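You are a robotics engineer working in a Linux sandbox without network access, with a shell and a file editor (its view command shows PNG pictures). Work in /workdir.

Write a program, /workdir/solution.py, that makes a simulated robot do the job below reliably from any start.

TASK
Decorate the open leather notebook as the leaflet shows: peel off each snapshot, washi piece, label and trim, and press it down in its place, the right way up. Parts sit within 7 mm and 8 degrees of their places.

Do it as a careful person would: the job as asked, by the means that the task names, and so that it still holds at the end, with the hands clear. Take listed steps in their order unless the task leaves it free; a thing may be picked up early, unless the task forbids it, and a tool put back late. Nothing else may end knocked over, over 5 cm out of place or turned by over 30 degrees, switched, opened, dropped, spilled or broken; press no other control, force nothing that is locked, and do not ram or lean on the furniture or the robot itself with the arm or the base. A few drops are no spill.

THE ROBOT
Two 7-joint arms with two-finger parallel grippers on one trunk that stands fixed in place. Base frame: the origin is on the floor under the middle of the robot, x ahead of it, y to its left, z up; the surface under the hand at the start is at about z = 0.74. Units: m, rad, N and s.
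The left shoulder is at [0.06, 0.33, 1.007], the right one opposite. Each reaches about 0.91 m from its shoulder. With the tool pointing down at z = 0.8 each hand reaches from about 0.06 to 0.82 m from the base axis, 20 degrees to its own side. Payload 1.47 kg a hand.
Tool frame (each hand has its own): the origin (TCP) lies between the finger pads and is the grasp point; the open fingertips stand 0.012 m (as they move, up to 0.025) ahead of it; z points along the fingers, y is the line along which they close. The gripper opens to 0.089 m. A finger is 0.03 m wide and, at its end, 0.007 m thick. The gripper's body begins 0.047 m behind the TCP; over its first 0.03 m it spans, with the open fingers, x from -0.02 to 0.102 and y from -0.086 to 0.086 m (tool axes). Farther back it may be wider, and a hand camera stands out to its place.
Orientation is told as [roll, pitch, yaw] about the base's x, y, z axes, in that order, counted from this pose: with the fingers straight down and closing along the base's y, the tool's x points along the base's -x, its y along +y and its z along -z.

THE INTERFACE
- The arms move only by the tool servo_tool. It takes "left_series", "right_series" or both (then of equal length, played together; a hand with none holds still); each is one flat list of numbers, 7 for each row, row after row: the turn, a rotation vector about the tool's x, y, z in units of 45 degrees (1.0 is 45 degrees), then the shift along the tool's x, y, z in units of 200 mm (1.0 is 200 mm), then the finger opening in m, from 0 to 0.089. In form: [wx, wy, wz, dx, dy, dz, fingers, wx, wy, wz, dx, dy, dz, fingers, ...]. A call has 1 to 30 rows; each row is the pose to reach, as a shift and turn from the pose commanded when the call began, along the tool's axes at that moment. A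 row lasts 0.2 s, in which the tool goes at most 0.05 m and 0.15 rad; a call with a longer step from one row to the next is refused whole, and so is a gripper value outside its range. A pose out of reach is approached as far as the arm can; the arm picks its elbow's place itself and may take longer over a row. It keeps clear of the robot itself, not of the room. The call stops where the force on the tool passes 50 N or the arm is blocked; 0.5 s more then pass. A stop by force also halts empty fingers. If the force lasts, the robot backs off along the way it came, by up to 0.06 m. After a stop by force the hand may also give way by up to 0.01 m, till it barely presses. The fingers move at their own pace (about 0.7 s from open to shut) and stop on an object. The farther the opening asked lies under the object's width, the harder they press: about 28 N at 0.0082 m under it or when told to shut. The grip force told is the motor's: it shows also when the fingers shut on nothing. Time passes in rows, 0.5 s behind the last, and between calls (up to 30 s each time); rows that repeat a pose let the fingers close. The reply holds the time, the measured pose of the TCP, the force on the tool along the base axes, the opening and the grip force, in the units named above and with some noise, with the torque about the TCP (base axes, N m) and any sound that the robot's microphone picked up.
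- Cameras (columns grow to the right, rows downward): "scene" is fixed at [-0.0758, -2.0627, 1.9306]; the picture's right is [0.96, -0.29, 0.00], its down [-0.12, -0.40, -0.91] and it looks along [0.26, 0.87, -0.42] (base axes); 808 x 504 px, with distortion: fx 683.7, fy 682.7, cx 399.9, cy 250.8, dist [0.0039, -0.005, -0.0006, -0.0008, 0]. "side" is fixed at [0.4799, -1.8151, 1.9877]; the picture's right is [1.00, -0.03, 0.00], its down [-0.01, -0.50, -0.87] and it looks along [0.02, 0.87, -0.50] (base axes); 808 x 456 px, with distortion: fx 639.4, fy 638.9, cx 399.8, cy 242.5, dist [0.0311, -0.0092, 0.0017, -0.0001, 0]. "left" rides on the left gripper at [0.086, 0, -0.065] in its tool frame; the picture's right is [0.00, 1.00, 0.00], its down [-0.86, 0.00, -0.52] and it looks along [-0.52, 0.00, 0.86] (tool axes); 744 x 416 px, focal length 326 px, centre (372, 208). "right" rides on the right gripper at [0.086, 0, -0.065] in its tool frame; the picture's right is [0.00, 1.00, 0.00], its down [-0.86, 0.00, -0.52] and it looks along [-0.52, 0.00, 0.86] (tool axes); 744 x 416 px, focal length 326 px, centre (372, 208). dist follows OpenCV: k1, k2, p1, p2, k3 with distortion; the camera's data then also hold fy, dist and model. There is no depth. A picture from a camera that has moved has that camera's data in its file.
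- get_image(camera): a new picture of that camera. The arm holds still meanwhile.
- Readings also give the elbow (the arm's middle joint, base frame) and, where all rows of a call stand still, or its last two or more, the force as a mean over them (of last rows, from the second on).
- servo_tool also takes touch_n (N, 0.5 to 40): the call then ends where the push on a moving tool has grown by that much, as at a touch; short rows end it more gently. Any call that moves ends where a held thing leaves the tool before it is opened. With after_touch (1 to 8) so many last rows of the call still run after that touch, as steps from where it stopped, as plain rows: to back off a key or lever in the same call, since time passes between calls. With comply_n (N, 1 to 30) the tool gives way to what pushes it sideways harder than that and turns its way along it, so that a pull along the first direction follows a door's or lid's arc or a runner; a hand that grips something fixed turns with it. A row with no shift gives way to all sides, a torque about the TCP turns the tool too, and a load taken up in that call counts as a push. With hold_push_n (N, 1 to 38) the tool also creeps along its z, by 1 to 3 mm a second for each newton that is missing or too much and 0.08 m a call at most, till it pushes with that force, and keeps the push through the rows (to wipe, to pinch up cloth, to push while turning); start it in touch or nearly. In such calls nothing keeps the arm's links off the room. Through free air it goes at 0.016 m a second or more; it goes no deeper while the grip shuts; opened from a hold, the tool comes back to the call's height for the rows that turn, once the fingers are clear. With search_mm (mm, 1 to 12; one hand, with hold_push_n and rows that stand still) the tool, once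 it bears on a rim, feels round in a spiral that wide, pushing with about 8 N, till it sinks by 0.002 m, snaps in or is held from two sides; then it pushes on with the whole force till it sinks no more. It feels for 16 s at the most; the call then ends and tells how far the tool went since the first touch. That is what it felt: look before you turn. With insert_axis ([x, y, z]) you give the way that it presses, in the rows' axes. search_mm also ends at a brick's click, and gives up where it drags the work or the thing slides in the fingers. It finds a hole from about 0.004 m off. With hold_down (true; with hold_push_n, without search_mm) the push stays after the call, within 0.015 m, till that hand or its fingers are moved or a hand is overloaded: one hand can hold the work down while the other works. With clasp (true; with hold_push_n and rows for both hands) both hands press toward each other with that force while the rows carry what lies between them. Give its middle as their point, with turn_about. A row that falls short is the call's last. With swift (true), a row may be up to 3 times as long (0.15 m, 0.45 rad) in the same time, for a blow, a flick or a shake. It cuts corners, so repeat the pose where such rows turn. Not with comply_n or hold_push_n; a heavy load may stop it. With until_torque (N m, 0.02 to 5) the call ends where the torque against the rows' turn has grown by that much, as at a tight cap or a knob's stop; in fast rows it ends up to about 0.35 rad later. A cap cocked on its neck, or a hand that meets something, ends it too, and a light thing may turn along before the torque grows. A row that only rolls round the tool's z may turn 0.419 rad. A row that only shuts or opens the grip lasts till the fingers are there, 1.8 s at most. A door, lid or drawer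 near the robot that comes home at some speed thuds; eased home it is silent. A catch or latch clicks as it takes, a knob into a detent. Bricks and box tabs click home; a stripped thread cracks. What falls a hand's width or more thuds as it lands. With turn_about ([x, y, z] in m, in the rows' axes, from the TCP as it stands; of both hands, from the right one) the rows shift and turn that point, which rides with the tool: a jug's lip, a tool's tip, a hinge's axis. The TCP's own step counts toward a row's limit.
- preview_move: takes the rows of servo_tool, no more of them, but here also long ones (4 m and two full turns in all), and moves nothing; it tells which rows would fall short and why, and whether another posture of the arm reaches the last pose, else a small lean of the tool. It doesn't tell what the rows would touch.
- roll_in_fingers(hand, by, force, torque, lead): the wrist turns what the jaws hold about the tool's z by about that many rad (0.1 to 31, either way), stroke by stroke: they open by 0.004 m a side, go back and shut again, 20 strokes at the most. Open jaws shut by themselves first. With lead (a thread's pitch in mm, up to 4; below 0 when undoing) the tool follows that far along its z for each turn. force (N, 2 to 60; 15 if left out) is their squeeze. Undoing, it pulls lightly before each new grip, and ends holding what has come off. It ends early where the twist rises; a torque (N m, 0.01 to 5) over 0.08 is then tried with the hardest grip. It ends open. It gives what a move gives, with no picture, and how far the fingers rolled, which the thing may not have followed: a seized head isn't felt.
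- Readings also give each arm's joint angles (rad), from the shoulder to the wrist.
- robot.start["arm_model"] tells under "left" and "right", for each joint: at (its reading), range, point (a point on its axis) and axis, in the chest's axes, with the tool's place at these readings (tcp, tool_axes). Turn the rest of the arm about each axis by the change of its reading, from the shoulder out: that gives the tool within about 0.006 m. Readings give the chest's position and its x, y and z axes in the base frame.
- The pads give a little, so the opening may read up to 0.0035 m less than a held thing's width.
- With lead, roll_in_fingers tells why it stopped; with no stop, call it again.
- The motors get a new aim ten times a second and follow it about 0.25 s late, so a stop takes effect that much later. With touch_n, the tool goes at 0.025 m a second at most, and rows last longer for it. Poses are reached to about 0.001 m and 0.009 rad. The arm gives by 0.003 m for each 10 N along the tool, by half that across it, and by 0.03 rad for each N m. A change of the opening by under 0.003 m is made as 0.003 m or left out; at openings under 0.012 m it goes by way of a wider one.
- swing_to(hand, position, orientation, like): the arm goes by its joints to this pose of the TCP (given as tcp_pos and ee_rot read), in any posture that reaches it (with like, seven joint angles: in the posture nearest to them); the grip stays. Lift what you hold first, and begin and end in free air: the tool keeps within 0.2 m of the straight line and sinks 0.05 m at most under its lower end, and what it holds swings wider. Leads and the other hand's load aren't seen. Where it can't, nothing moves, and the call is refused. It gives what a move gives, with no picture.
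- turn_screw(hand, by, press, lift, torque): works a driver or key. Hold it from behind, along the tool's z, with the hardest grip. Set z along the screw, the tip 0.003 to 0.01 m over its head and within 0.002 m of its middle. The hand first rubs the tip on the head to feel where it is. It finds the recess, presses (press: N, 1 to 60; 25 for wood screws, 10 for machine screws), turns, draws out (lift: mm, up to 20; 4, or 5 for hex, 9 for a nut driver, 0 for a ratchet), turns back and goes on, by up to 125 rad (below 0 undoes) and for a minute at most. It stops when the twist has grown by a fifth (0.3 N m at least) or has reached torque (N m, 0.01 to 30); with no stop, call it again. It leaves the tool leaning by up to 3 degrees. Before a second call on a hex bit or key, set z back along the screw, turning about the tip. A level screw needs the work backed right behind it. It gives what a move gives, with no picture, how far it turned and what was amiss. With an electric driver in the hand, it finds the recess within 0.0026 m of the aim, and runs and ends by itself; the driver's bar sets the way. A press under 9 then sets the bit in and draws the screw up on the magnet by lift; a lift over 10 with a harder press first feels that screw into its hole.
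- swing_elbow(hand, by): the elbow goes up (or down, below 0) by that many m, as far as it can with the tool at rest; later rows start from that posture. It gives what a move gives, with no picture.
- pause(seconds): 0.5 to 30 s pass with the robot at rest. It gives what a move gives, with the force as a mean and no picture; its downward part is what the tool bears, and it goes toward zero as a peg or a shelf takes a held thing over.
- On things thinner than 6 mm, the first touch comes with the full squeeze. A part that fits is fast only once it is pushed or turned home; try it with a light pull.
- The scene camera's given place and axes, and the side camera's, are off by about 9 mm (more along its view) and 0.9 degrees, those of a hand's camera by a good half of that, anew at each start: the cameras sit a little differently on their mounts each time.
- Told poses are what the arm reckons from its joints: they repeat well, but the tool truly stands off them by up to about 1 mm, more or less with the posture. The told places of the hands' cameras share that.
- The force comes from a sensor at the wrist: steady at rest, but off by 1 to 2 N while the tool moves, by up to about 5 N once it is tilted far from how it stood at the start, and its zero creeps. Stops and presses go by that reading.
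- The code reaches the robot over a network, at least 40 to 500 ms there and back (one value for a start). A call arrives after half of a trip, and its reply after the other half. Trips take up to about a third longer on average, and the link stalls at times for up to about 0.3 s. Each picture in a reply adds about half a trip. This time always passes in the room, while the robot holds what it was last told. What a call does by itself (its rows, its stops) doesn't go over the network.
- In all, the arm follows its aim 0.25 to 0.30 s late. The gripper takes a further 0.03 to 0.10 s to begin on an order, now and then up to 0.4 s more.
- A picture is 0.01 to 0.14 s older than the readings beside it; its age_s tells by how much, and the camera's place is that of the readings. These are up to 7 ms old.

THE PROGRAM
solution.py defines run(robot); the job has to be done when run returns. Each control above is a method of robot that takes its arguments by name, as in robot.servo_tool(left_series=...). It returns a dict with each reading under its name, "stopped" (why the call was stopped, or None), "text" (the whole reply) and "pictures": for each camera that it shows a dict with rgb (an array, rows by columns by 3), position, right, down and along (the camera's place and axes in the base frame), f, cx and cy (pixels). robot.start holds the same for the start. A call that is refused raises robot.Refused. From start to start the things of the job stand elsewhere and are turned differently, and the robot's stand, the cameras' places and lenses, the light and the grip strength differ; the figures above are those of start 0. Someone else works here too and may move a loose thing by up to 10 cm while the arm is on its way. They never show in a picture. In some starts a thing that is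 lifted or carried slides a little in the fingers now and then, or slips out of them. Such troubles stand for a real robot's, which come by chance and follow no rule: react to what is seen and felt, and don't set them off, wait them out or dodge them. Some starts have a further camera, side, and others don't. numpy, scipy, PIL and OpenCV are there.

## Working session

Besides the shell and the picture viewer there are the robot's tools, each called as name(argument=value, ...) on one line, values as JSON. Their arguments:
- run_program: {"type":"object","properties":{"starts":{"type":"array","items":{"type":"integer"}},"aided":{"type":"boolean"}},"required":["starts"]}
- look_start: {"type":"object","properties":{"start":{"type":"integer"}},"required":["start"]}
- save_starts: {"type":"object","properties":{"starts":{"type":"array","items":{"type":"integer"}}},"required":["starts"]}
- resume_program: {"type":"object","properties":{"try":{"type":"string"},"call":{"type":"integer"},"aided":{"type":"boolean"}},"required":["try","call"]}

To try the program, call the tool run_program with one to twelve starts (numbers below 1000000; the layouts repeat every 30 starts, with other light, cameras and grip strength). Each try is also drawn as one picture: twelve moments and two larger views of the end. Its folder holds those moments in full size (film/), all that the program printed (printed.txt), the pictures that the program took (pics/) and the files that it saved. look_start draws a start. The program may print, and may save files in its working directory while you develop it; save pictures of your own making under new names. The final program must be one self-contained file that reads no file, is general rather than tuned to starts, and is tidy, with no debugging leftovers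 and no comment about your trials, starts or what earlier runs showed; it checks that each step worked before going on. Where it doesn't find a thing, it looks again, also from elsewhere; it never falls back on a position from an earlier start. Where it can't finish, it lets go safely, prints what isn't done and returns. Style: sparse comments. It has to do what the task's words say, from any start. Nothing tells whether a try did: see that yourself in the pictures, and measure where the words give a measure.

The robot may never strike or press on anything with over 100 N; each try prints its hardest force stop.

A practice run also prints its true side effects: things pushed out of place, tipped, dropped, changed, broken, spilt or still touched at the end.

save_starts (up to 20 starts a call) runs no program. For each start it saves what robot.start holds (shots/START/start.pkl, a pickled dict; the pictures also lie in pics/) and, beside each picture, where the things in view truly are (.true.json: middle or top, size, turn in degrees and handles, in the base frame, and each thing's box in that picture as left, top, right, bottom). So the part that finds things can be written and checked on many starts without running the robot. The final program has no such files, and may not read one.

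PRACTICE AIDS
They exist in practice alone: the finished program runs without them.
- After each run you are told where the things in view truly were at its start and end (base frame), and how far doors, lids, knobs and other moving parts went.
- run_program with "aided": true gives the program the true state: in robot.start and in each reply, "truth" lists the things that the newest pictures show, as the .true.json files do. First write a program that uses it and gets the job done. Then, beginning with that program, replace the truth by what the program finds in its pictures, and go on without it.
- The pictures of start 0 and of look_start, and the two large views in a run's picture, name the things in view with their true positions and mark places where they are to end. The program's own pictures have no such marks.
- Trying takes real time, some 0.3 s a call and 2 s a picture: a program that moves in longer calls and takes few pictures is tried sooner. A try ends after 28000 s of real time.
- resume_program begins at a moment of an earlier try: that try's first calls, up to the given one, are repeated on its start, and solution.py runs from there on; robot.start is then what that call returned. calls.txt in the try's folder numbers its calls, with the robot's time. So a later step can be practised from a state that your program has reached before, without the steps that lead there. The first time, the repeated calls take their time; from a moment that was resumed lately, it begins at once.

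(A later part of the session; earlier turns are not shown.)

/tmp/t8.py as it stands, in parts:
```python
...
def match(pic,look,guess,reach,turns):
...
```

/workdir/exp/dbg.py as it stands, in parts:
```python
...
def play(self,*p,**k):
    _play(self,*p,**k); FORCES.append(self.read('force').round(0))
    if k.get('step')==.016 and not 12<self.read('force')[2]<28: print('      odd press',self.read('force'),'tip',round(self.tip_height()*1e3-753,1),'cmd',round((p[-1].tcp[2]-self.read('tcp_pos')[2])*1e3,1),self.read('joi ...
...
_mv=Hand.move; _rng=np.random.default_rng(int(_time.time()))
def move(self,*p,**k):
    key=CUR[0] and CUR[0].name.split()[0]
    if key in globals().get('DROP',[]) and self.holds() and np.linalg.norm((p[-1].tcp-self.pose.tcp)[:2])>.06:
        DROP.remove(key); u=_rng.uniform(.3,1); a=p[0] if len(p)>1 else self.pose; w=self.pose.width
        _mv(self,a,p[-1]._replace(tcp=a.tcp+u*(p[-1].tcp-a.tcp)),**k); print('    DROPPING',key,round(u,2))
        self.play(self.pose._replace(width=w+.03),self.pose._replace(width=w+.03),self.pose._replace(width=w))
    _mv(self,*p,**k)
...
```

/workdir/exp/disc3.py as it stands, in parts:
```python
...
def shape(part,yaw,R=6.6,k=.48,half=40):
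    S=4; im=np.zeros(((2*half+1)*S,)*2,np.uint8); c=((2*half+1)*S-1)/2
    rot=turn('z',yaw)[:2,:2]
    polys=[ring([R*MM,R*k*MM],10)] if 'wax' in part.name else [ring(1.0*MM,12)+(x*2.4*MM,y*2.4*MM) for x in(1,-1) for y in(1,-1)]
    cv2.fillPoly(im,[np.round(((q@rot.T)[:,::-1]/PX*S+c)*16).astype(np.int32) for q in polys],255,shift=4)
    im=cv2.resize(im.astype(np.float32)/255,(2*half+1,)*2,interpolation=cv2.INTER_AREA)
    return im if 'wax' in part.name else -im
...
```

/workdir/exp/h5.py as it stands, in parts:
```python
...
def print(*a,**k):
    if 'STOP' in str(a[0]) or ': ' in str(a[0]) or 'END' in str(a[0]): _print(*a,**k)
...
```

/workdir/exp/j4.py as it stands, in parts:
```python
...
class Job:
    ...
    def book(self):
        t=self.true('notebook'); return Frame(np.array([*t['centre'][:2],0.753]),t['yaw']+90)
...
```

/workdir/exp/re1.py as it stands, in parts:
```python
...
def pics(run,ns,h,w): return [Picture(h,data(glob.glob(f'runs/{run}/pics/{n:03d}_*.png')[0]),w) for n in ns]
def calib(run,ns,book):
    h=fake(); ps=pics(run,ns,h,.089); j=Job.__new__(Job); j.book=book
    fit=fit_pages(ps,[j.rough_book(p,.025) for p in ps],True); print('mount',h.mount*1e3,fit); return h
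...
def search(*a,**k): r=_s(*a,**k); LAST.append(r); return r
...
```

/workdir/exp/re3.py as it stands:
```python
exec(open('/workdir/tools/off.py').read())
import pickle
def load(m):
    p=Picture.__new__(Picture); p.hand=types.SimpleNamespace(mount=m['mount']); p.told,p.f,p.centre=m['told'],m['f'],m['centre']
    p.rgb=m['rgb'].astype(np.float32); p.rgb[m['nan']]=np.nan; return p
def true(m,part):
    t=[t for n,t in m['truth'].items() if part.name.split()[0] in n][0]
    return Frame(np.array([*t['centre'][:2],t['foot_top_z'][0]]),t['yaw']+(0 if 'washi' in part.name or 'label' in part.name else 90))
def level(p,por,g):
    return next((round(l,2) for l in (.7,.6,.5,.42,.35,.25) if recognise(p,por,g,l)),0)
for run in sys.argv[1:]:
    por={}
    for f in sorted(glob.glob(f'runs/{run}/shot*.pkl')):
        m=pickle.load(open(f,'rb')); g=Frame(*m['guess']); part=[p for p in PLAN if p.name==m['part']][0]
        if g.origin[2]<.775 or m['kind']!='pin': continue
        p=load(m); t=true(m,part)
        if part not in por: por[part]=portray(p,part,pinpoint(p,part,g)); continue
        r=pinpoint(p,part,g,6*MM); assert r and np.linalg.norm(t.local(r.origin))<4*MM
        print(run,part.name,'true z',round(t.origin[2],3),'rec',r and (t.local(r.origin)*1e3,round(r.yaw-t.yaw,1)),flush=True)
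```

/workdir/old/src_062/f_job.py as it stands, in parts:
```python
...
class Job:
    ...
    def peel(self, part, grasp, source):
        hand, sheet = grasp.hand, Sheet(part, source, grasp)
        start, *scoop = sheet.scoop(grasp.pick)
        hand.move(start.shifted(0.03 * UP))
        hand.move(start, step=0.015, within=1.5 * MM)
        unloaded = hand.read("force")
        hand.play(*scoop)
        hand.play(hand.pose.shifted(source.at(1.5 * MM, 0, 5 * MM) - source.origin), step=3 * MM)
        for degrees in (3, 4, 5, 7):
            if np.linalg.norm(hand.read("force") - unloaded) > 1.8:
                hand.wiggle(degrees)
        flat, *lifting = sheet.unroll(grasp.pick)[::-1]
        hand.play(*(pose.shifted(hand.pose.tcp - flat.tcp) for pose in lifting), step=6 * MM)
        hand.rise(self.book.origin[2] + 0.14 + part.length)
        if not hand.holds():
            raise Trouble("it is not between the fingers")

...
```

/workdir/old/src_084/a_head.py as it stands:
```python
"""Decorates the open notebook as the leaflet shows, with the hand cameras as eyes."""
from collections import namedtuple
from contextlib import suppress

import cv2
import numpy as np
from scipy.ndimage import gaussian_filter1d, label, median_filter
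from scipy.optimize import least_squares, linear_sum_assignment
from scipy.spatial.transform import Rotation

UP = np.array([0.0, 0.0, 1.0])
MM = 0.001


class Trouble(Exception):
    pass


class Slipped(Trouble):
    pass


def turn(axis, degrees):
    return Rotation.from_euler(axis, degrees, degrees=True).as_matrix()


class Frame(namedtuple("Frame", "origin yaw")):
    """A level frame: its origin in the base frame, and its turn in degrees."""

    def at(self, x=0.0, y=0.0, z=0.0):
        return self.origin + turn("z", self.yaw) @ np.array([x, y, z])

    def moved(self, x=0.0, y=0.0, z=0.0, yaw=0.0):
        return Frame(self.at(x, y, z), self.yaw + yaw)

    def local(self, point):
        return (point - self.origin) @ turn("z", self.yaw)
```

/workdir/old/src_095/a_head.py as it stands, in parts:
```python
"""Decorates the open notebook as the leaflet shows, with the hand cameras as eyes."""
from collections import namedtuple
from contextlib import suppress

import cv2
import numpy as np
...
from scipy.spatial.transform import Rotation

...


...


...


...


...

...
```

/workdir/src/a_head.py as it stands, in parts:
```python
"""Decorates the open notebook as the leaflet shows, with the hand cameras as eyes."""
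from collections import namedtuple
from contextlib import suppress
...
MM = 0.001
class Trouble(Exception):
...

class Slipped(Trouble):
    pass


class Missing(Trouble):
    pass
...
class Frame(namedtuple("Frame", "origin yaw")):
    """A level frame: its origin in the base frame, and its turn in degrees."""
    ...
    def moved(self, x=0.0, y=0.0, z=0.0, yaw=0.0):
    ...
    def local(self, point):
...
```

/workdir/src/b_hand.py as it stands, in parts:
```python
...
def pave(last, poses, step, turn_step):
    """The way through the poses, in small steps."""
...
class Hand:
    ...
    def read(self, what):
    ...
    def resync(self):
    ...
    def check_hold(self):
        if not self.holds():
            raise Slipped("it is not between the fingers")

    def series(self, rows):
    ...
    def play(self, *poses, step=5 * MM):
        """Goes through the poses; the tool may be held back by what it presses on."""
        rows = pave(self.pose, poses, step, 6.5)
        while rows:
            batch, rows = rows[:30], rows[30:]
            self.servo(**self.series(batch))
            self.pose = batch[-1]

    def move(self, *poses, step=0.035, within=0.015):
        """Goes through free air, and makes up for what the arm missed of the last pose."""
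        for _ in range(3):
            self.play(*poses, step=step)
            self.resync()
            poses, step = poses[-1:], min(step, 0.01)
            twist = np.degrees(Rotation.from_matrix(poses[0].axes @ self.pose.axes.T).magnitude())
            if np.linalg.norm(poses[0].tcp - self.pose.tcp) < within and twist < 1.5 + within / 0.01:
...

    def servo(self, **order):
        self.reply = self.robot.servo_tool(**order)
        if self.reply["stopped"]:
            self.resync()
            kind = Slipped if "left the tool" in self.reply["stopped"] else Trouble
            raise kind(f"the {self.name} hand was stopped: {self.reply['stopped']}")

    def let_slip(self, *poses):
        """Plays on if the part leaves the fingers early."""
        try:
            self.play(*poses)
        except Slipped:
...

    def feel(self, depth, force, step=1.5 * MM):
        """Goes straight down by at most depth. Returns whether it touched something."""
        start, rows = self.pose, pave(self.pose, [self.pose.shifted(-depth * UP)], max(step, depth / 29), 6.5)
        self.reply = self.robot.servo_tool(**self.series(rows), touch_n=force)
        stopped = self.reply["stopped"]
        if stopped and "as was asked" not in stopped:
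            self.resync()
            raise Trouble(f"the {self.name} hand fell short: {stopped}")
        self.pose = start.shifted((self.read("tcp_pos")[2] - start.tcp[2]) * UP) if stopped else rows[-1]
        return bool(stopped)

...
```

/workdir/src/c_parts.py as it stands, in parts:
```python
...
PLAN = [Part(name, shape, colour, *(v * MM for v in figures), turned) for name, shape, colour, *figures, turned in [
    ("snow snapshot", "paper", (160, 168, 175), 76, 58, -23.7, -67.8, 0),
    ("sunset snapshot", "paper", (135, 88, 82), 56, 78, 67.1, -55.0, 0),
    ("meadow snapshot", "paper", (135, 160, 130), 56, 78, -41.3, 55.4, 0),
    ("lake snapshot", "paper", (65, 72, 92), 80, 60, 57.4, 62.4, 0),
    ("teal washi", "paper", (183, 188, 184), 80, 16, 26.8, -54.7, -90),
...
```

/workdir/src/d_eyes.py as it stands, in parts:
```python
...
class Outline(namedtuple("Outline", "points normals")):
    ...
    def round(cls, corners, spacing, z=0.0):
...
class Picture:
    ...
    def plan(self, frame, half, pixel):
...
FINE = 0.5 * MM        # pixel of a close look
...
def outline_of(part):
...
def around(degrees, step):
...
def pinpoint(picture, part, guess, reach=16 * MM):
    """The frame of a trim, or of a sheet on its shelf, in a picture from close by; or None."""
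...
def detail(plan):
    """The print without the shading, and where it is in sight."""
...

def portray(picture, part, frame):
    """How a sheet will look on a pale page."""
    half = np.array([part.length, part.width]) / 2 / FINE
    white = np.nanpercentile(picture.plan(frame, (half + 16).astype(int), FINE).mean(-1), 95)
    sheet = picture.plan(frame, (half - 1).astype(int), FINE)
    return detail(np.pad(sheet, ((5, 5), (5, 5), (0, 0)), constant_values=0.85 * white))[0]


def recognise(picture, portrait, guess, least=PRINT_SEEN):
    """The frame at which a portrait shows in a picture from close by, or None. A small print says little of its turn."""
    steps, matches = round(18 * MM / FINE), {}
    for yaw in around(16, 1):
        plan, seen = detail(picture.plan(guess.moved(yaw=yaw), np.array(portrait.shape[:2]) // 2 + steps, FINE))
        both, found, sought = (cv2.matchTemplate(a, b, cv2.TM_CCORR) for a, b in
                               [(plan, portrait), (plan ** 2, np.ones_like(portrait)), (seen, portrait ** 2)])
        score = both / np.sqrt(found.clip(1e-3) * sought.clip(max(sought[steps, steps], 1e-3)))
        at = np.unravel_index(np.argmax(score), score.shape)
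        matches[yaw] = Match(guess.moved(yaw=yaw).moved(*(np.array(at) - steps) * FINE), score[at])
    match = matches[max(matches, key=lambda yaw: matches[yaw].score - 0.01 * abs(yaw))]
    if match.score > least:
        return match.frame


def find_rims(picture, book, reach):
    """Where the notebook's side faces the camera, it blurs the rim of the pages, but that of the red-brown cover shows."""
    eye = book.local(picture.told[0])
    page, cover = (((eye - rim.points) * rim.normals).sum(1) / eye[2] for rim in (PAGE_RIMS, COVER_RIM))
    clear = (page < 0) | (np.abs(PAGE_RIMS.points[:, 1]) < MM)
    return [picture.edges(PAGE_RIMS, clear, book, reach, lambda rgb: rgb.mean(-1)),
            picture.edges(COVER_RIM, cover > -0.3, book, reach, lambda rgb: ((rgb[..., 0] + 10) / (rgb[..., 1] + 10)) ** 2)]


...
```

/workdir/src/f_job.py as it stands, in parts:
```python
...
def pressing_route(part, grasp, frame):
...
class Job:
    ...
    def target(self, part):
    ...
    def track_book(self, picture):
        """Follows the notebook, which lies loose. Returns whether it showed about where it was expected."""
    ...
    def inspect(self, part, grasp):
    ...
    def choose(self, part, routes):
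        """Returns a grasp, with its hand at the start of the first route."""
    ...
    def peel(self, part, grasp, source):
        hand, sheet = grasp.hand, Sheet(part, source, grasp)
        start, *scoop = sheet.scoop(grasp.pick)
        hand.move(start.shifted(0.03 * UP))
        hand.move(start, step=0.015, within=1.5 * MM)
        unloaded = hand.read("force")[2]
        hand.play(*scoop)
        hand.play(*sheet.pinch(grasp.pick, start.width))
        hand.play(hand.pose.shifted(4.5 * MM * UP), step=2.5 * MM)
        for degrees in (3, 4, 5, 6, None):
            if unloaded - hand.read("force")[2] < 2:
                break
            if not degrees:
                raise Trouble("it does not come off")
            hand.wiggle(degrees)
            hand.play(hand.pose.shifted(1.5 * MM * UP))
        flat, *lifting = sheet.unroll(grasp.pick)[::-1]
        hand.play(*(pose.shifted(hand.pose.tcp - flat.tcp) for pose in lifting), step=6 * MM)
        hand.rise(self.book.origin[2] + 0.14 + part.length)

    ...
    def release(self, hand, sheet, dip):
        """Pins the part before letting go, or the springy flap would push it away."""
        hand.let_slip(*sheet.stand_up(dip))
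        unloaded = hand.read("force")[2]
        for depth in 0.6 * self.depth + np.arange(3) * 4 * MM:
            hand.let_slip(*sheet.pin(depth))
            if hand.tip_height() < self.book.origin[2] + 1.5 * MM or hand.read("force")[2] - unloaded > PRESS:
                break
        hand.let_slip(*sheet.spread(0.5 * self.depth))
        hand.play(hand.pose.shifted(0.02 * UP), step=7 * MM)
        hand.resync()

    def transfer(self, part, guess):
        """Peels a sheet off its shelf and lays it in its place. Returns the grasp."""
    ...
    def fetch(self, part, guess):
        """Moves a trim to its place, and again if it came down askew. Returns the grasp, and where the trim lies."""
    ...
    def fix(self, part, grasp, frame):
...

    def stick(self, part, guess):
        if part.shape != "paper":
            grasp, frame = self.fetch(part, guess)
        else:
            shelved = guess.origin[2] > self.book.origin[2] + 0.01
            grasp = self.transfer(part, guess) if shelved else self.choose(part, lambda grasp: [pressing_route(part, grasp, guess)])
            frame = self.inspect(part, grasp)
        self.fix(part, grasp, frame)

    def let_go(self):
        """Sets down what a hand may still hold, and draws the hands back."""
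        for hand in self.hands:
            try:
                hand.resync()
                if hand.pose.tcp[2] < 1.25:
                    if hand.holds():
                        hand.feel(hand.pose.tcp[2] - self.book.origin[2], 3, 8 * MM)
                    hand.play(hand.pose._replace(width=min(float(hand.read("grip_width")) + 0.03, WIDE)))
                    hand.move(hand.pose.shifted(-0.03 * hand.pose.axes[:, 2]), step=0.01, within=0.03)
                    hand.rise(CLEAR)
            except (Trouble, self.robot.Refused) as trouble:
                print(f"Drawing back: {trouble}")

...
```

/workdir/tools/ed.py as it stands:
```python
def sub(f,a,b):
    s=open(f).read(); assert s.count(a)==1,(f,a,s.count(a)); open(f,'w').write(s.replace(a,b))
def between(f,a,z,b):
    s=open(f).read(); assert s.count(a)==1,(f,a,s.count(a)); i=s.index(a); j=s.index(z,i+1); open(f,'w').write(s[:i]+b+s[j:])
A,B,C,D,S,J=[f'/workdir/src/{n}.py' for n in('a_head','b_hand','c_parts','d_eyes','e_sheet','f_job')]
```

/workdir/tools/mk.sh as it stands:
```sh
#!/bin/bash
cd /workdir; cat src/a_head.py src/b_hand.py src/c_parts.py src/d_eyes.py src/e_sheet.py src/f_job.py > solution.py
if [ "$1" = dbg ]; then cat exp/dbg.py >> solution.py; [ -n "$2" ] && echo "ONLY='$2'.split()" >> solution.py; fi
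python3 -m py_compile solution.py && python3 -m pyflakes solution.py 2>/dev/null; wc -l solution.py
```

View /workdir/view/b.png

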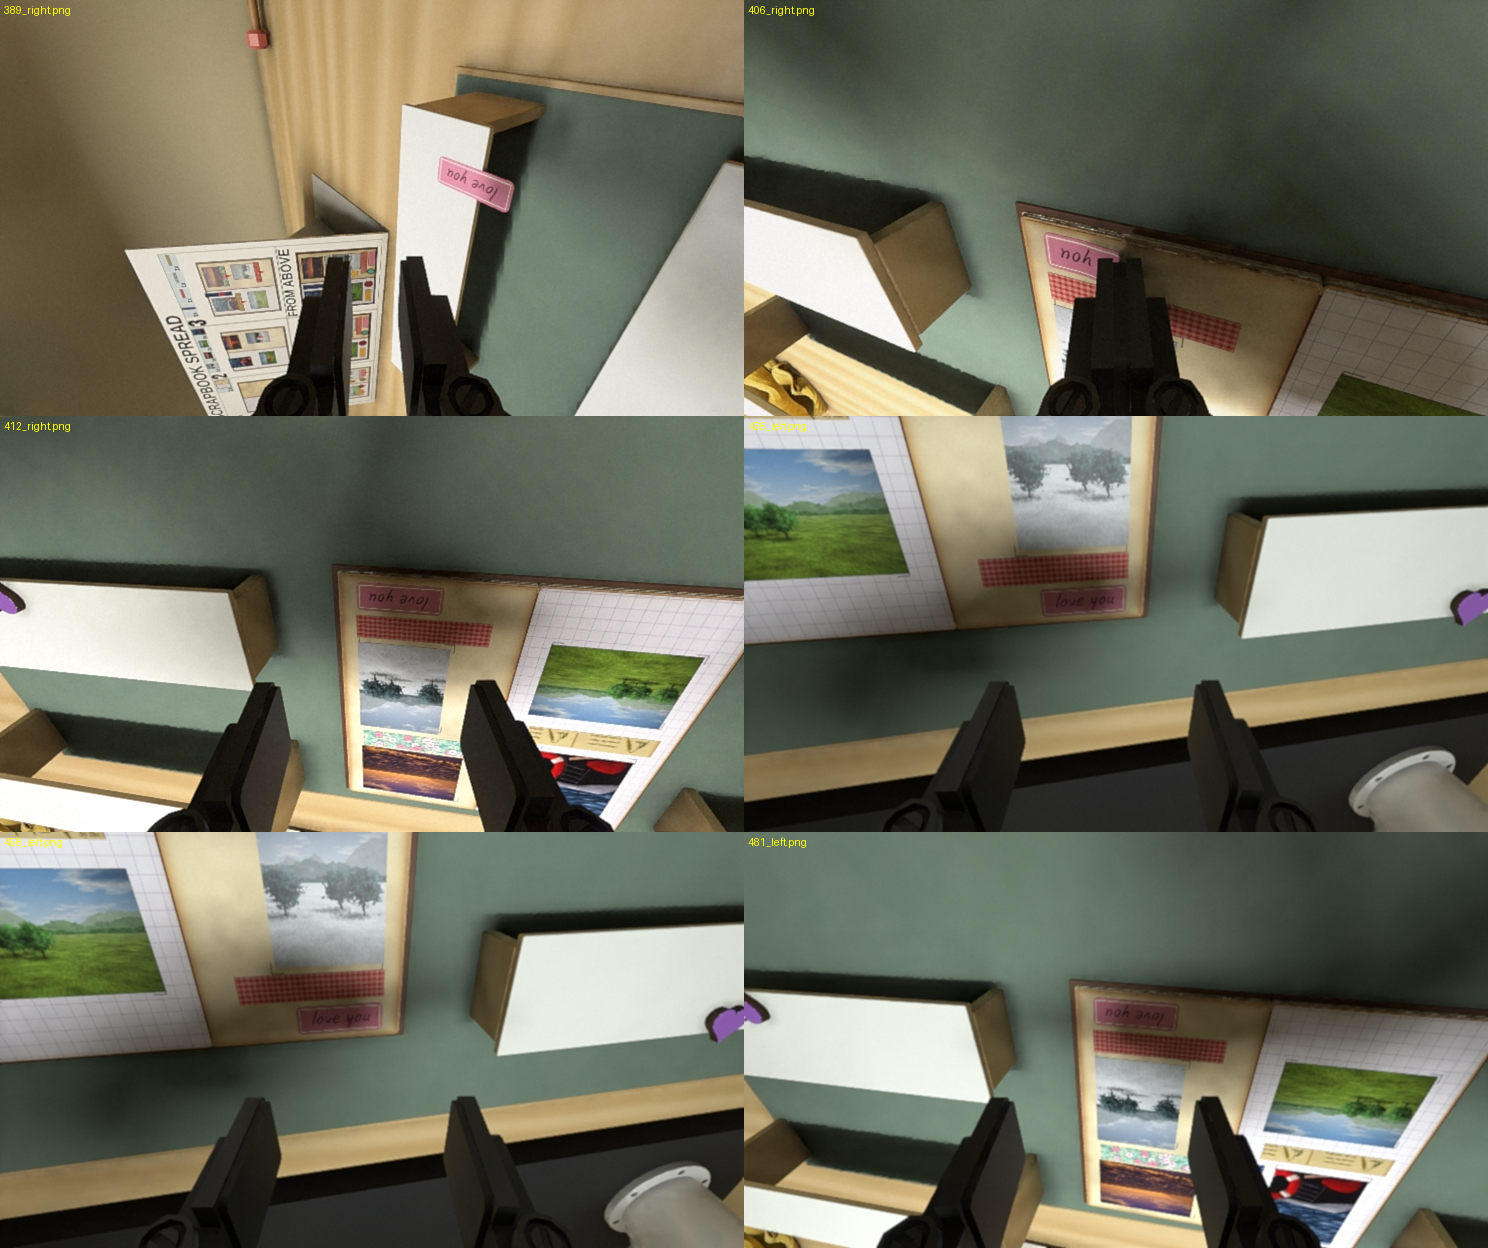

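View /workdir/view/a.png

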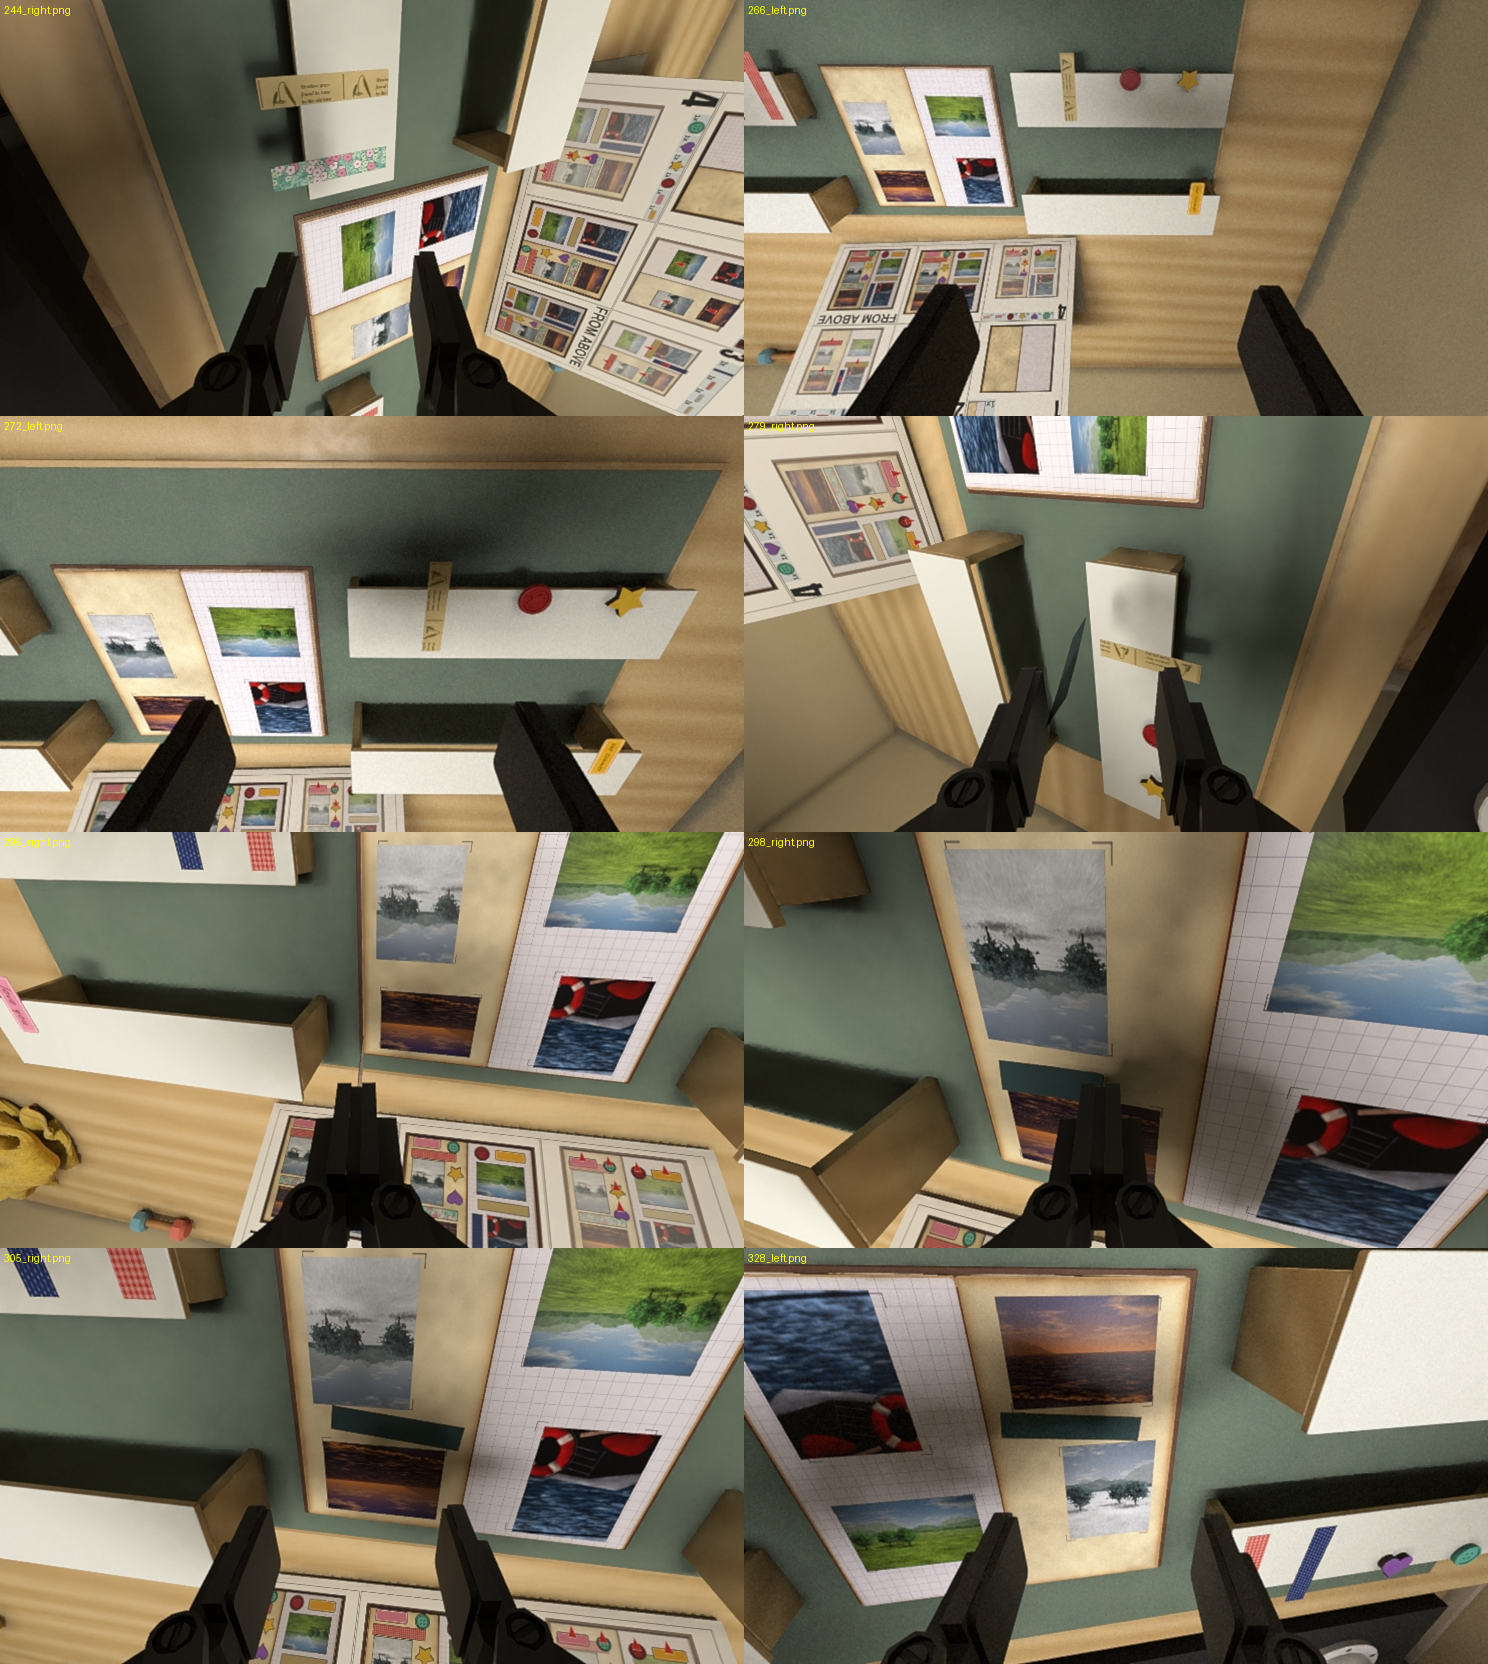

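```bash
cd /workdir && sed -n 196,213p runs/102_start137/calls.txt | tr '\n' ';'; echo; grep -n "get_image" runs/102_start137/calls.txt | sed -n 28,38p | tr '\n' ';'; echo; ls runs/102_start159/pics/*.png | xargs -n1 basename | sed 's/.png//; s/_left/l/; s/_right/r/' | tr '\n' ' ' | cut -c1-400
cat > exp/re4.py <<'EOF'
exec(open('/workdir/exp/re1.py').read().split("if __name__")[0])
run='102_start127'; book=Frame(np.array([.44,.1,.753]),0)
hl=calib(run,[11,27,29,32,34,37],book); hr=calib(run,[12,42,44,47,49,56],book)
part=PLAN[8]; j=Job.__new__(Job); j.book=Frame(np.array([.44,.1097,.753]),-1.2)
p=pics(run,[389],hr,.017)[0]; f=pinpoint(p,part,Frame(np.array([.485,-.282,.819]),0)); print(f); por=portray(p,part,f)
def score(p,por,g):
    lo,hi=0,1
    for _ in range(6):
        m=(lo+hi)/2
        if recognise(p,por,g,m): lo=m
        else: hi=m
    r=recognise(p,por,g,0); return round(lo,2),g.local(r.origin)*1e3,r.yaw-g.yaw
out=[por]
for n,h in((412,hr),(435,hl),(481,hl)):
    p=pics(run,[n],h,.06)[0]; print(j.track_book(p),j.book.origin*1e3); g=j.target(part)
    print(n,score(p,por,g),'inner',score(p,por[7:-7,7:-7],g)); m=search([p],outline_of(part),g,16*MM,around(16,2),MM,different,part.colour); print('  outline',m.score,g.local(m.frame.origin)*1e3,m.frame.yaw-g.yaw)
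    out.append(detail(p.plan(recognise(p,por,g,0),np.array(por.shape[:2])//2,FINE))[0])
cv2.imwrite('view/a.png',cv2.resize((np.hstack(out)[...,::-1]*400+128).clip(0,255).astype(np.uint8),None,fx=4,fy=4))
EOF
python3 exp/re4.py
```

```text
196 377.1 s get_image;197 381.8 s servo_tool;198 384.3 s servo_tool;199 384.5 s preview_move;200 384.7 s get_image;201 386.0 s servo_tool;202 387.4 s servo_tool;203 390.9 s servo_tool;204 395.6 s servo_tool;205 396.7 s servo_tool;206 398.0 s servo_tool;207 399.9 s servo_tool;208 401.2 s servo_tool;209 402.6 s servo_tool;210 404.6 s servo_tool;211 405.5 s servo_tool;212 409.2 s servo_tool;213 411.3 s swing_to;
151:151 285.4 s get_image;161:161 309.3 s get_image;165:165 316.9 s get_image;176:176 337.3 s get_image;179:179 342.9 s get_image;186:186 354.3 s get_image;196:196 377.1 s get_image;200:200 384.7 s get_image;216:216 416.3 s get_image;217:217 416.6 s get_image;220:220 422.0 s get_image;
000l 000r 000_scene 000_side 006l 007r 014l 015r 034l 040l 043l 045l 052l 058r 061r 063r 072l 084l 087l 096l 108l 111l 124l 128l 136l 148l 156l 168l 171l 178l 189l 194l 204l 207l 214l 225l 232l 250l 251r 259l 260r 263l 268l 280l 283l 290l 297l 304l 314l 317l 323l 331l 337l 357l 360l 366l 374l 381l 401l 404l 410l 418l 425l 437l 440l 446l 453l 457l 467l 470l 476l 483l 488l 494l 500l 505l 509l 515l 5
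mount [ 3.97 -1.13  3.32  7.46 -3.    1.82] Fit(frame=Frame(origin=array([0.44, 0.1 , 0.75]), yaw=np.float64(0.36057605683491484)), score=np.float64(0.842039281236941), support=np.int64(2015))
mount [-1.29 -0.09  6.19  3.31  5.05  9.19] Fit(frame=Frame(origin=array([0.44, 0.1 , 0.75]), yaw=np.float64(0.1179561807712636)), score=np.float64(0.8642086330935251), support=np.int64(1922))
Frame(origin=array([ 0.49, -0.28,  0.82]), yaw=np.float64(0.0))
True [438.9  109.89 753.  ]
412 (0.7, array([0.5, 2. , 0. ]), np.float64(0.0)) inner (0.81, array([0.5, 2. , 0. ]), np.float64(0.0))
  outline 0.3718265567761014 [11.  5.  0.] 0.0
True [439.49 110.13 753.  ]
435 (0.64, array([0.5, 0.5, 0. ]), np.float64(0.0)) inner (0.78, array([0.5, 0.5, 0. ]), np.float64(0.0))
  outline 0.3937398700213336 [12.  4.  0.] 2.0
True [438.81 109.42 753.  ]
481 (0.66, array([-0.,  2.,  0.]), np.float64(0.0)) inner (0.77, array([0.5, 2.5, 0. ]), np.float64(0.0))
  outline 0.39901018829550594 [11.  6.  0.] 2.0
```

View /workdir/view/a.png

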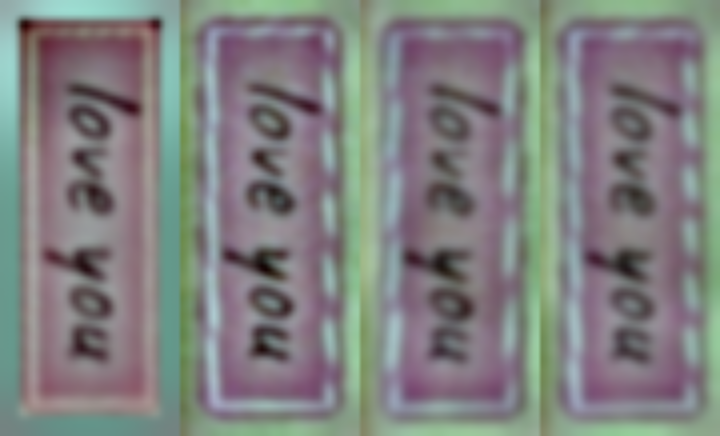

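```bash
cd /workdir && python3 - <<'EOF'
s=open('exp/re4.py').read()
s=s[:s.index("out=[por]")]+'''
q=pics(run,[412],hr,.06)[0]; j.track_book(q); g=j.target(part)
seen=set()
for dx in (-3,-1.3,0,1.6,3.2):
    for dy in (-2.5,-1.2,.3,1.5):
        for z in (-1,0,1):
            r=pinpoint(p,part,f.moved(dx*MM,dy*MM,z*MM,yaw=dy/4)); seen.add((*np.round(f.local(r.origin)*1e3).astype(int).tolist(),round(r.yaw)))
print(sorted(seen))
for d in [(0,1),(0,-1),(-1,0),(-1.5,0),(-2,0),(2,0)]:
    print(d,score(q,portray(p,part,f.moved(d[0]*MM,d[1]*MM)),g))
'''
open('exp/re5.py','w').write(s)
EOF
timeout 280 python3 exp/re5.py | tail -8
cat > solution.py <<'EOF'
import numpy as np
def run(robot):
    s=robot.start
    print({k:(np.round(v,4).tolist() if not isinstance(v,str) and v is not None else v) for k,v in s.items() if 'grip' in k or 'tcp' in k or k=='stopped' or k.endswith('force')})
    h='right' if s['right_tcp_pos'][2]<s['left_tcp_pos'][2] else 'left'
    def show(tag):
        r=robot.get_image(camera=h); print(tag,r[h+'_grip_width'],r[h+'_gripper_force'],r[h+'_tcp_pos'],[(t['name'][:12],t['centre'],t['yaw'],t['tilt'],t['foot_top_z']) for t in r['truth'] if ('teal' if h=='right' else 'yellow') in t['name']])
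    show('stop')
    r=robot.servo_tool(**{h+'_series':[x for k in range(1,9) for x in (0,0,0,0,0,-k*.03,0)]}); print(r['stopped']); show('drawn back')
EOF
```

```text
Frame(origin=array([ 0.49, -0.28,  0.82]), yaw=np.float64(0.0))
[(-3, -1, 1, 0), (-3, 0, 1, 0), (-2, -1, 1, 0), (-2, 0, 0, -1), (-2, 0, 0, 0), (-2, 0, 1, 0), (-1, -1, 1, -1), (-1, -1, 1, 0), (-1, 0, 0, -1), (-1, 0, 0, 0), (-1, 0, 1, 0), (0, 0, -1, -1), (0, 0, -1, 0), (0, 0, 0, -1), (0, 0, 0, 0), (0, 1, -1, -1), (0, 1, -1, 0), (1, 0, -1, -1), (1, 0, -1, 0), (1, 1, -1, 0)]
(0, 1) (0.59, array([0.45, 3.01, 0.  ]), np.float64(1.0))
(0, -1) (0.55, array([0.52, 0.99, 0.  ]), np.float64(-1.0))
(-1, 0) (0.59, array([-0.5,  2. ,  0. ]), np.float64(0.0))
(-1.5, 0) (0.47, array([-0.5,  2. ,  0. ]), np.float64(0.0))
(-2, 0) (0.38, array([-1.,  2.,  0.]), np.float64(0.0))
(2, 0) (0.62, array([2.5, 2. , 0. ]), np.float64(0.0))
```

resume_program(try="102_start137", call=206, aided=true)

```text
start 137: the program crashed; ended at 397 s after 1 calls; force stops 0; side effects: spread floral is still touched; picture: runs/103_start137/film.png
truly, at the start (base frame, m): small lake snapshot middle [0.498, 0.347, 0.819], turned -90.0 degrees; small meadow snapshot middle [0.486, 0.242, 0.819], turned -90.0 degrees; small sunset snapshot middle [0.486, -0.142, 0.819], turned -90.0 degrees; small snow snapshot middle [0.496, -0.247, 0.819], turned -90.0 degrees; long beige washi piece middle [0.348, 0.265, 0.787], turned 0.0 degrees; long teal washi piece middle [0.348, 0.215, 0.787], turned 0.0 degrees; long red washi piece middle [0.348, -0.115, 0.787], turned 0.0 degrees; long blue washi piece middle [0.348, -0.165, 0.787], turned 0.0 degrees; yellow caption label middle [0.485, 0.432, 0.819], turned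 0.0 degrees; pink caption label middle [0.485, -0.332, 0.819], turned 0.0 degrees; stick-on wax seal middle [0.337, 0.34, 0.79], turned -90.0 degrees; stick-on gold star middle [0.338, 0.41, 0.79], turned -90.0 degrees; stick-on purple heart middle [0.337, -0.24, 0.79], turned -90.0 degrees; stick-on mint button middle [0.337, -0.31, 0.79], turned -90.0 degrees; open leather notebook middle [0.44, 0.05, 0.75], turned -90.0 degrees; sticker project board middle [0.405, 0.05, 0.779], turned -90.0 degrees
truly, at the end (base frame, m): small lake snapshot middle [0.493, 0.112, 0.753], turned -90.0 degrees; small meadow snapshot middle [0.392, 0.104, 0.753], turned -90.0 degrees; small sunset snapshot middle [0.502, -0.004, 0.753], turned -90.0 degrees; small snow snapshot middle [0.412, -0.02, 0.753], turned -90.0 degrees; long beige washi piece middle [0.348, 0.265, 0.787], turned 0.0 degrees; long teal washi piece middle [0.357, 0.216, 0.811], turned 0.0 degrees; long red washi piece middle [0.349, -0.115, 0.787], turned 0.0 degrees; long blue washi piece middle [0.349, -0.165, 0.787], turned 0.0 degrees; yellow caption label middle [0.485, 0.432, 0.819], turned 0.0 degrees; pink caption label middle [0.486, -0.332, 0.819], turned 0.0 degrees; stick-on gold star middle [0.339, 0.41, 0.79], turned -90.0 degrees; stick-on purple heart middle [0.337, -0.24, 0.79], turned -90.0 degrees; stick-on mint button middle [0.338, -0.31, 0.79], turned -90.0 degrees; sticker project board middle [0.406, 0.05, 0.779], turned -90.0 degrees; open leather notebook middle [0.434, 0.05, 0.75], turned -90.0 degrees; scrapbook spread leaflet middle [0.711, 0.048, 0.873], turned -87.0 degrees
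{'stopped': 'stopped in row 4 (right hand): the held thing left the tool; the commanded pose is now the measured one', 'left_tcp_pos': [0.3716, 0.3299, 1.3003], 'left_force': [-0.7, -0.2, -0.1], 'left_grip_width': 0.0599, 'left_gripper_force': 0.1, 'right_tcp_pos': [0.3212, 0.2139, 0.8457], 'right_force': [-0.1, -0.6, -0.2], 'right_grip_width': 0.0003, 'right_gripper_force': 22.7}
Traceback (most recent call last):
  File "solution.py", line 8, in run
    show('stop')
    ~~~~^^^^^^^^
  File "solution.py", line 7, in show
    r=robot.get_image(camera=h); print(tag,r[h+'_grip_width'],r[h+'_gripper_force'],r[h+'_tcp_pos'],[(t['name'][:12],t['centre'],t['yaw'],t['tilt'],t['foot_top_z']) for t in r['truth'] if ('teal' if h=='right' else 'yellow') in t['name']])
                                           ~^^^^^^^^^^^^^^^^^
KeyError: 'right_grip_width'
```

```bash
cd /workdir && cp solution.py exp/h10.py && tools/mk.sh
```

```text
1155 solution.py
```

```bash
cd /workdir && cat > /tmp/e.py <<'EOF'
exec(open('/workdir/tools/ed.py').read())
sub(A,'from collections import namedtuple','import re\nfrom collections import namedtuple')
sub(A,'''class Slipped(Trouble):
    pass


''','')
sub(B,'raise Slipped("it is not between the fingers")','raise Trouble("it is not between the fingers")')
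between(B,'''        rows = pave(self.pose, poses, step, 6.5)
        while rows:''','''    def move(''','''        rows = pave(self.pose, poses, step, 6.5)
        for _ in range(12):
            batch = rows[:30]
            if self.servo(**self.series(batch)):
                self.pose, rows = batch[-1], rows[30:]
            else:
                row = re.search(r"row (\\d+)", self.reply["stopped"])
                rows = pave(self.pose, rows[min(int(row[1]) if row else 30, len(batch)) - 1:], step, 6.5)
            if not rows:
                return
        raise Trouble(f"the {self.name} hand keeps being stopped")

''')
between(B,'''    def servo(self, **order):''','''    def feel(''','''    def servo(self, **order):
        """Returns whether all rows ran. A part told as lost may still be held; only the opening shows that."""
        self.reply = self.robot.servo_tool(**order)
        stopped = self.reply["stopped"]
        if stopped:
            self.resync()
            if "left the tool" not in stopped:
                raise Trouble(f"the {self.name} hand was stopped: {stopped}")
        return not stopped

''')
s=open(J).read().replace('hand.let_slip(','hand.play('); open(J,'w').write(s)
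between(J,'''    def stick(self, part, guess):''','''    def let_go(''','''    def stick(self, part, guess):
        if part.shape != "paper":
            return self.fix(part, *self.fetch(part, guess))
        shelved = guess.origin[2] > self.book.origin[2] + 0.01
        grasp = self.transfer(part, guess) if shelved else self.choose(part, lambda grasp: [pressing_route(part, grasp, guess)])
        try:
            frame = self.inspect(part, grasp)
        except Missing:
            if part not in self.laid:
                raise
            frame = self.target(part)
        self.fix(part, grasp, frame)

''')
between(D,'def portray(','def recognise(','''def portray(picture, part, frame):
    """How a sheet will look on a pale page. Its rim is left out, as the dark board may show there."""
    half = np.array([part.length, part.width]) / 2 / FINE
    white = np.nanpercentile(picture.plan(frame, (half + 16).astype(int), FINE).mean(-1), 95)
    inner = picture.plan(frame, (half - (6, 3)).astype(int), FINE)
    sheet = np.pad(inner, ((5, 5), (2, 2), (0, 0)), "symmetric")
    return detail(np.pad(sheet, ((5, 5), (5, 5), (0, 0)), constant_values=0.85 * white))[0]


''')
EOF
python3 /tmp/e.py && tools/mk.sh && grep -n "Slipped\|let_slip" solution.py; cat > exp/re6.py <<'EOF'
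exec(open('/workdir/exp/re3.py').read().split("def level")[0])
cv2.setNumThreads(1)
src=open('/workdir/src/d_eyes.py').read(); r=src[src.index('def recognise'):src.index('def find_rims')]
exec(r.replace("    if match.score > least:\n        return match.frame","    return match").replace("around(16, 1)","around(8, 1)"))
o=open('/workdir/old/src_102/d_eyes.py').read(); exec(o[o.index('def portray'):o.index('def recognise')].replace('def portray','def portray0'))
res=[]
for run in sys.argv[2:]:
    first={}; done=set()
    for f in sorted(glob.glob(f'runs/{run}/shot*.pkl')):
        m=pickle.load(open(f,'rb')); g=Frame(*m['guess']); part=[p for p in PLAN if p.name==m['part']][0]
        if part.shape!='paper' or (part,m['kind']) in done: continue
        p=load(m)
        if g.origin[2]>.775:
            fr=pinpoint(p,part,g) if part not in first else None
            if fr: first[part]=p,fr
            continue
        if part not in first: continue
        done.add((part,m['kind'])); q,fr=first[part]; row=[]
        for d in [(0,0),(-2.5,.8)]:
            for fn in (portray0,portray):
                por=fn(q,part,fr.moved(d[0]*MM,d[1]*MM))
                if m['kind']=='flat': por[:len(por)//3+7]=0
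                r=recognise(p,por,g); row.append([r.score,*(g.local(r.frame.origin)[:2]*1e3-d),r.frame.yaw-g.yaw])
        res.append((m['kind'],part.name,np.array(row)))
pickle.dump(res,open(sys.argv[1],'wb'))
EOF
ls runs/*/shot001.pkl | cut -d/ -f2 | tr '\n' ' '
(timeout 400 python3 exp/re6.py /tmp/r1.pkl 100_start3 081_start111 081_start80 & timeout 400 python3 exp/re6.py /tmp/r2.pkl 100_start8 081_start99 081_start115; wait)
python3 - <<'EOF'
import pickle,numpy as np
np.set_printoptions(precision=2,suppress=True,linewidth=200)
R=pickle.load(open('/tmp/r1.pkl','rb'))+pickle.load(open('/tmp/r2.pkl','rb'))
for kind in('pin','flat'):
    for n in sorted({r[1] for r in R}):
        a=np.array([r[2] for r in R if r[:2]==(kind,n)])
        if len(a): print(kind,n[:6],len(a),'min',a[:,:,0].min(0),'mean',a[:,:,0].mean(0),'max shift new-old',np.abs(a[:,1,1:]-a[:,0,1:]).max(0))
EOF
```

```text
1159 solution.py
056_start39 059_start47 061_start47 062_start33 062_start34 062_start46 062_start81 067_start34 067_start81 069_start31 069_start33 069_start34 069_start39 078_start64 078_start91 080_start64 081_start111 081_start115 081_start80 081_start99 085_start145 085_start47 094_start145 099_start3 099_start8 100_start3 100_start8 pin beige  3 min [0.86 0.86 0.71 0.73] mean [0.88 0.88 0.73 0.75] max shift new-old [0. 0. 0.]
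pin blue w 4 min [0.88 0.82 0.71 0.76] mean [0.89 0.87 0.74 0.79] max shift new-old [0. 0. 0.]
pin lake s 4 min [0.83 0.73 0.64 0.61] mean [0.86 0.79 0.69 0.66] max shift new-old [0.5 0.  0. ]
pin meadow 6 min [0.83 0.81 0.54 0.55] mean [0.87 0.86 0.61 0.63] max shift new-old [0.  0.5 0. ]
pin pink l 4 min [0.65 0.6  0.27 0.55] mean [0.68 0.64 0.37 0.59] max shift new-old [0. 0. 0.]
pin red wa 4 min [0.81 0.8  0.69 0.62] mean [0.83 0.82 0.72 0.68] max shift new-old [0. 0. 0.]
pin snow s 6 min [0.85 0.84 0.45 0.82] mean [0.89 0.89 0.52 0.84] max shift new-old [0.5 0.  0. ]
pin sunset 4 min [0.75 0.7  0.44 0.41] mean [0.84 0.81 0.55 0.53] max shift new-old [0.01 0.5  0.  ]
pin teal w 6 min [0.76 0.7  0.59 0.67] mean [0.78 0.74 0.63 0.69] max shift new-old [0. 0. 0.]
pin yellow 5 min [0.78 0.7  0.51 0.65] mean [0.79 0.72 0.53 0.66] max shift new-old [0.5  0.03 0.  ]
flat beige  3 min [0.55 0.55 0.56 0.57] mean [0.67 0.67 0.62 0.62] max shift new-old [0.03 0.55 1.  ]
flat blue w 4 min [0.74 0.72 0.63 0.68] mean [0.77 0.76 0.68 0.7 ] max shift new-old [0.45 0.53 1.  ]
flat lake s 4 min [0.61 0.52 0.43 0.39] mean [0.67 0.55 0.47 0.45] max shift new-old [0.5  0.01 0.  ]
flat meadow 6 min [0.55 0.53 0.41 0.38] mean [0.65 0.63 0.51 0.46] max shift new-old [0.5  0.53 1.  ]
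flat pink l 4 min [0.29 0.23 0.26 0.23] mean [0.42 0.37 0.37 0.32] max shift new-old [0.53 3.58 4.  ]
flat red wa 4 min [0.52 0.5  0.48 0.43] mean [0.59 0.57 0.52 0.47] max shift new-old [0.09 1.5  3.  ]
flat snow s 6 min [0.47 0.47 0.42 0.42] mean [0.52 0.52 0.49 0.49] max shift new-old [0.  0.5 0. ]
flat sunset 4 min [0.63 0.62 0.55 0.49] mean [0.7  0.69 0.59 0.53] max shift new-old [0.5  0.03 1.  ]
flat teal w 6 min [0.5  0.47 0.4  0.41] mean [0.6  0.57 0.53 0.53] max shift new-old [0.02 0.56 1.  ]
flat yellow 5 min [0.42 0.36 0.43 0.43] mean [0.67 0.57 0.6  0.58] max shift new-old [0.5 3.5 1. ]
```

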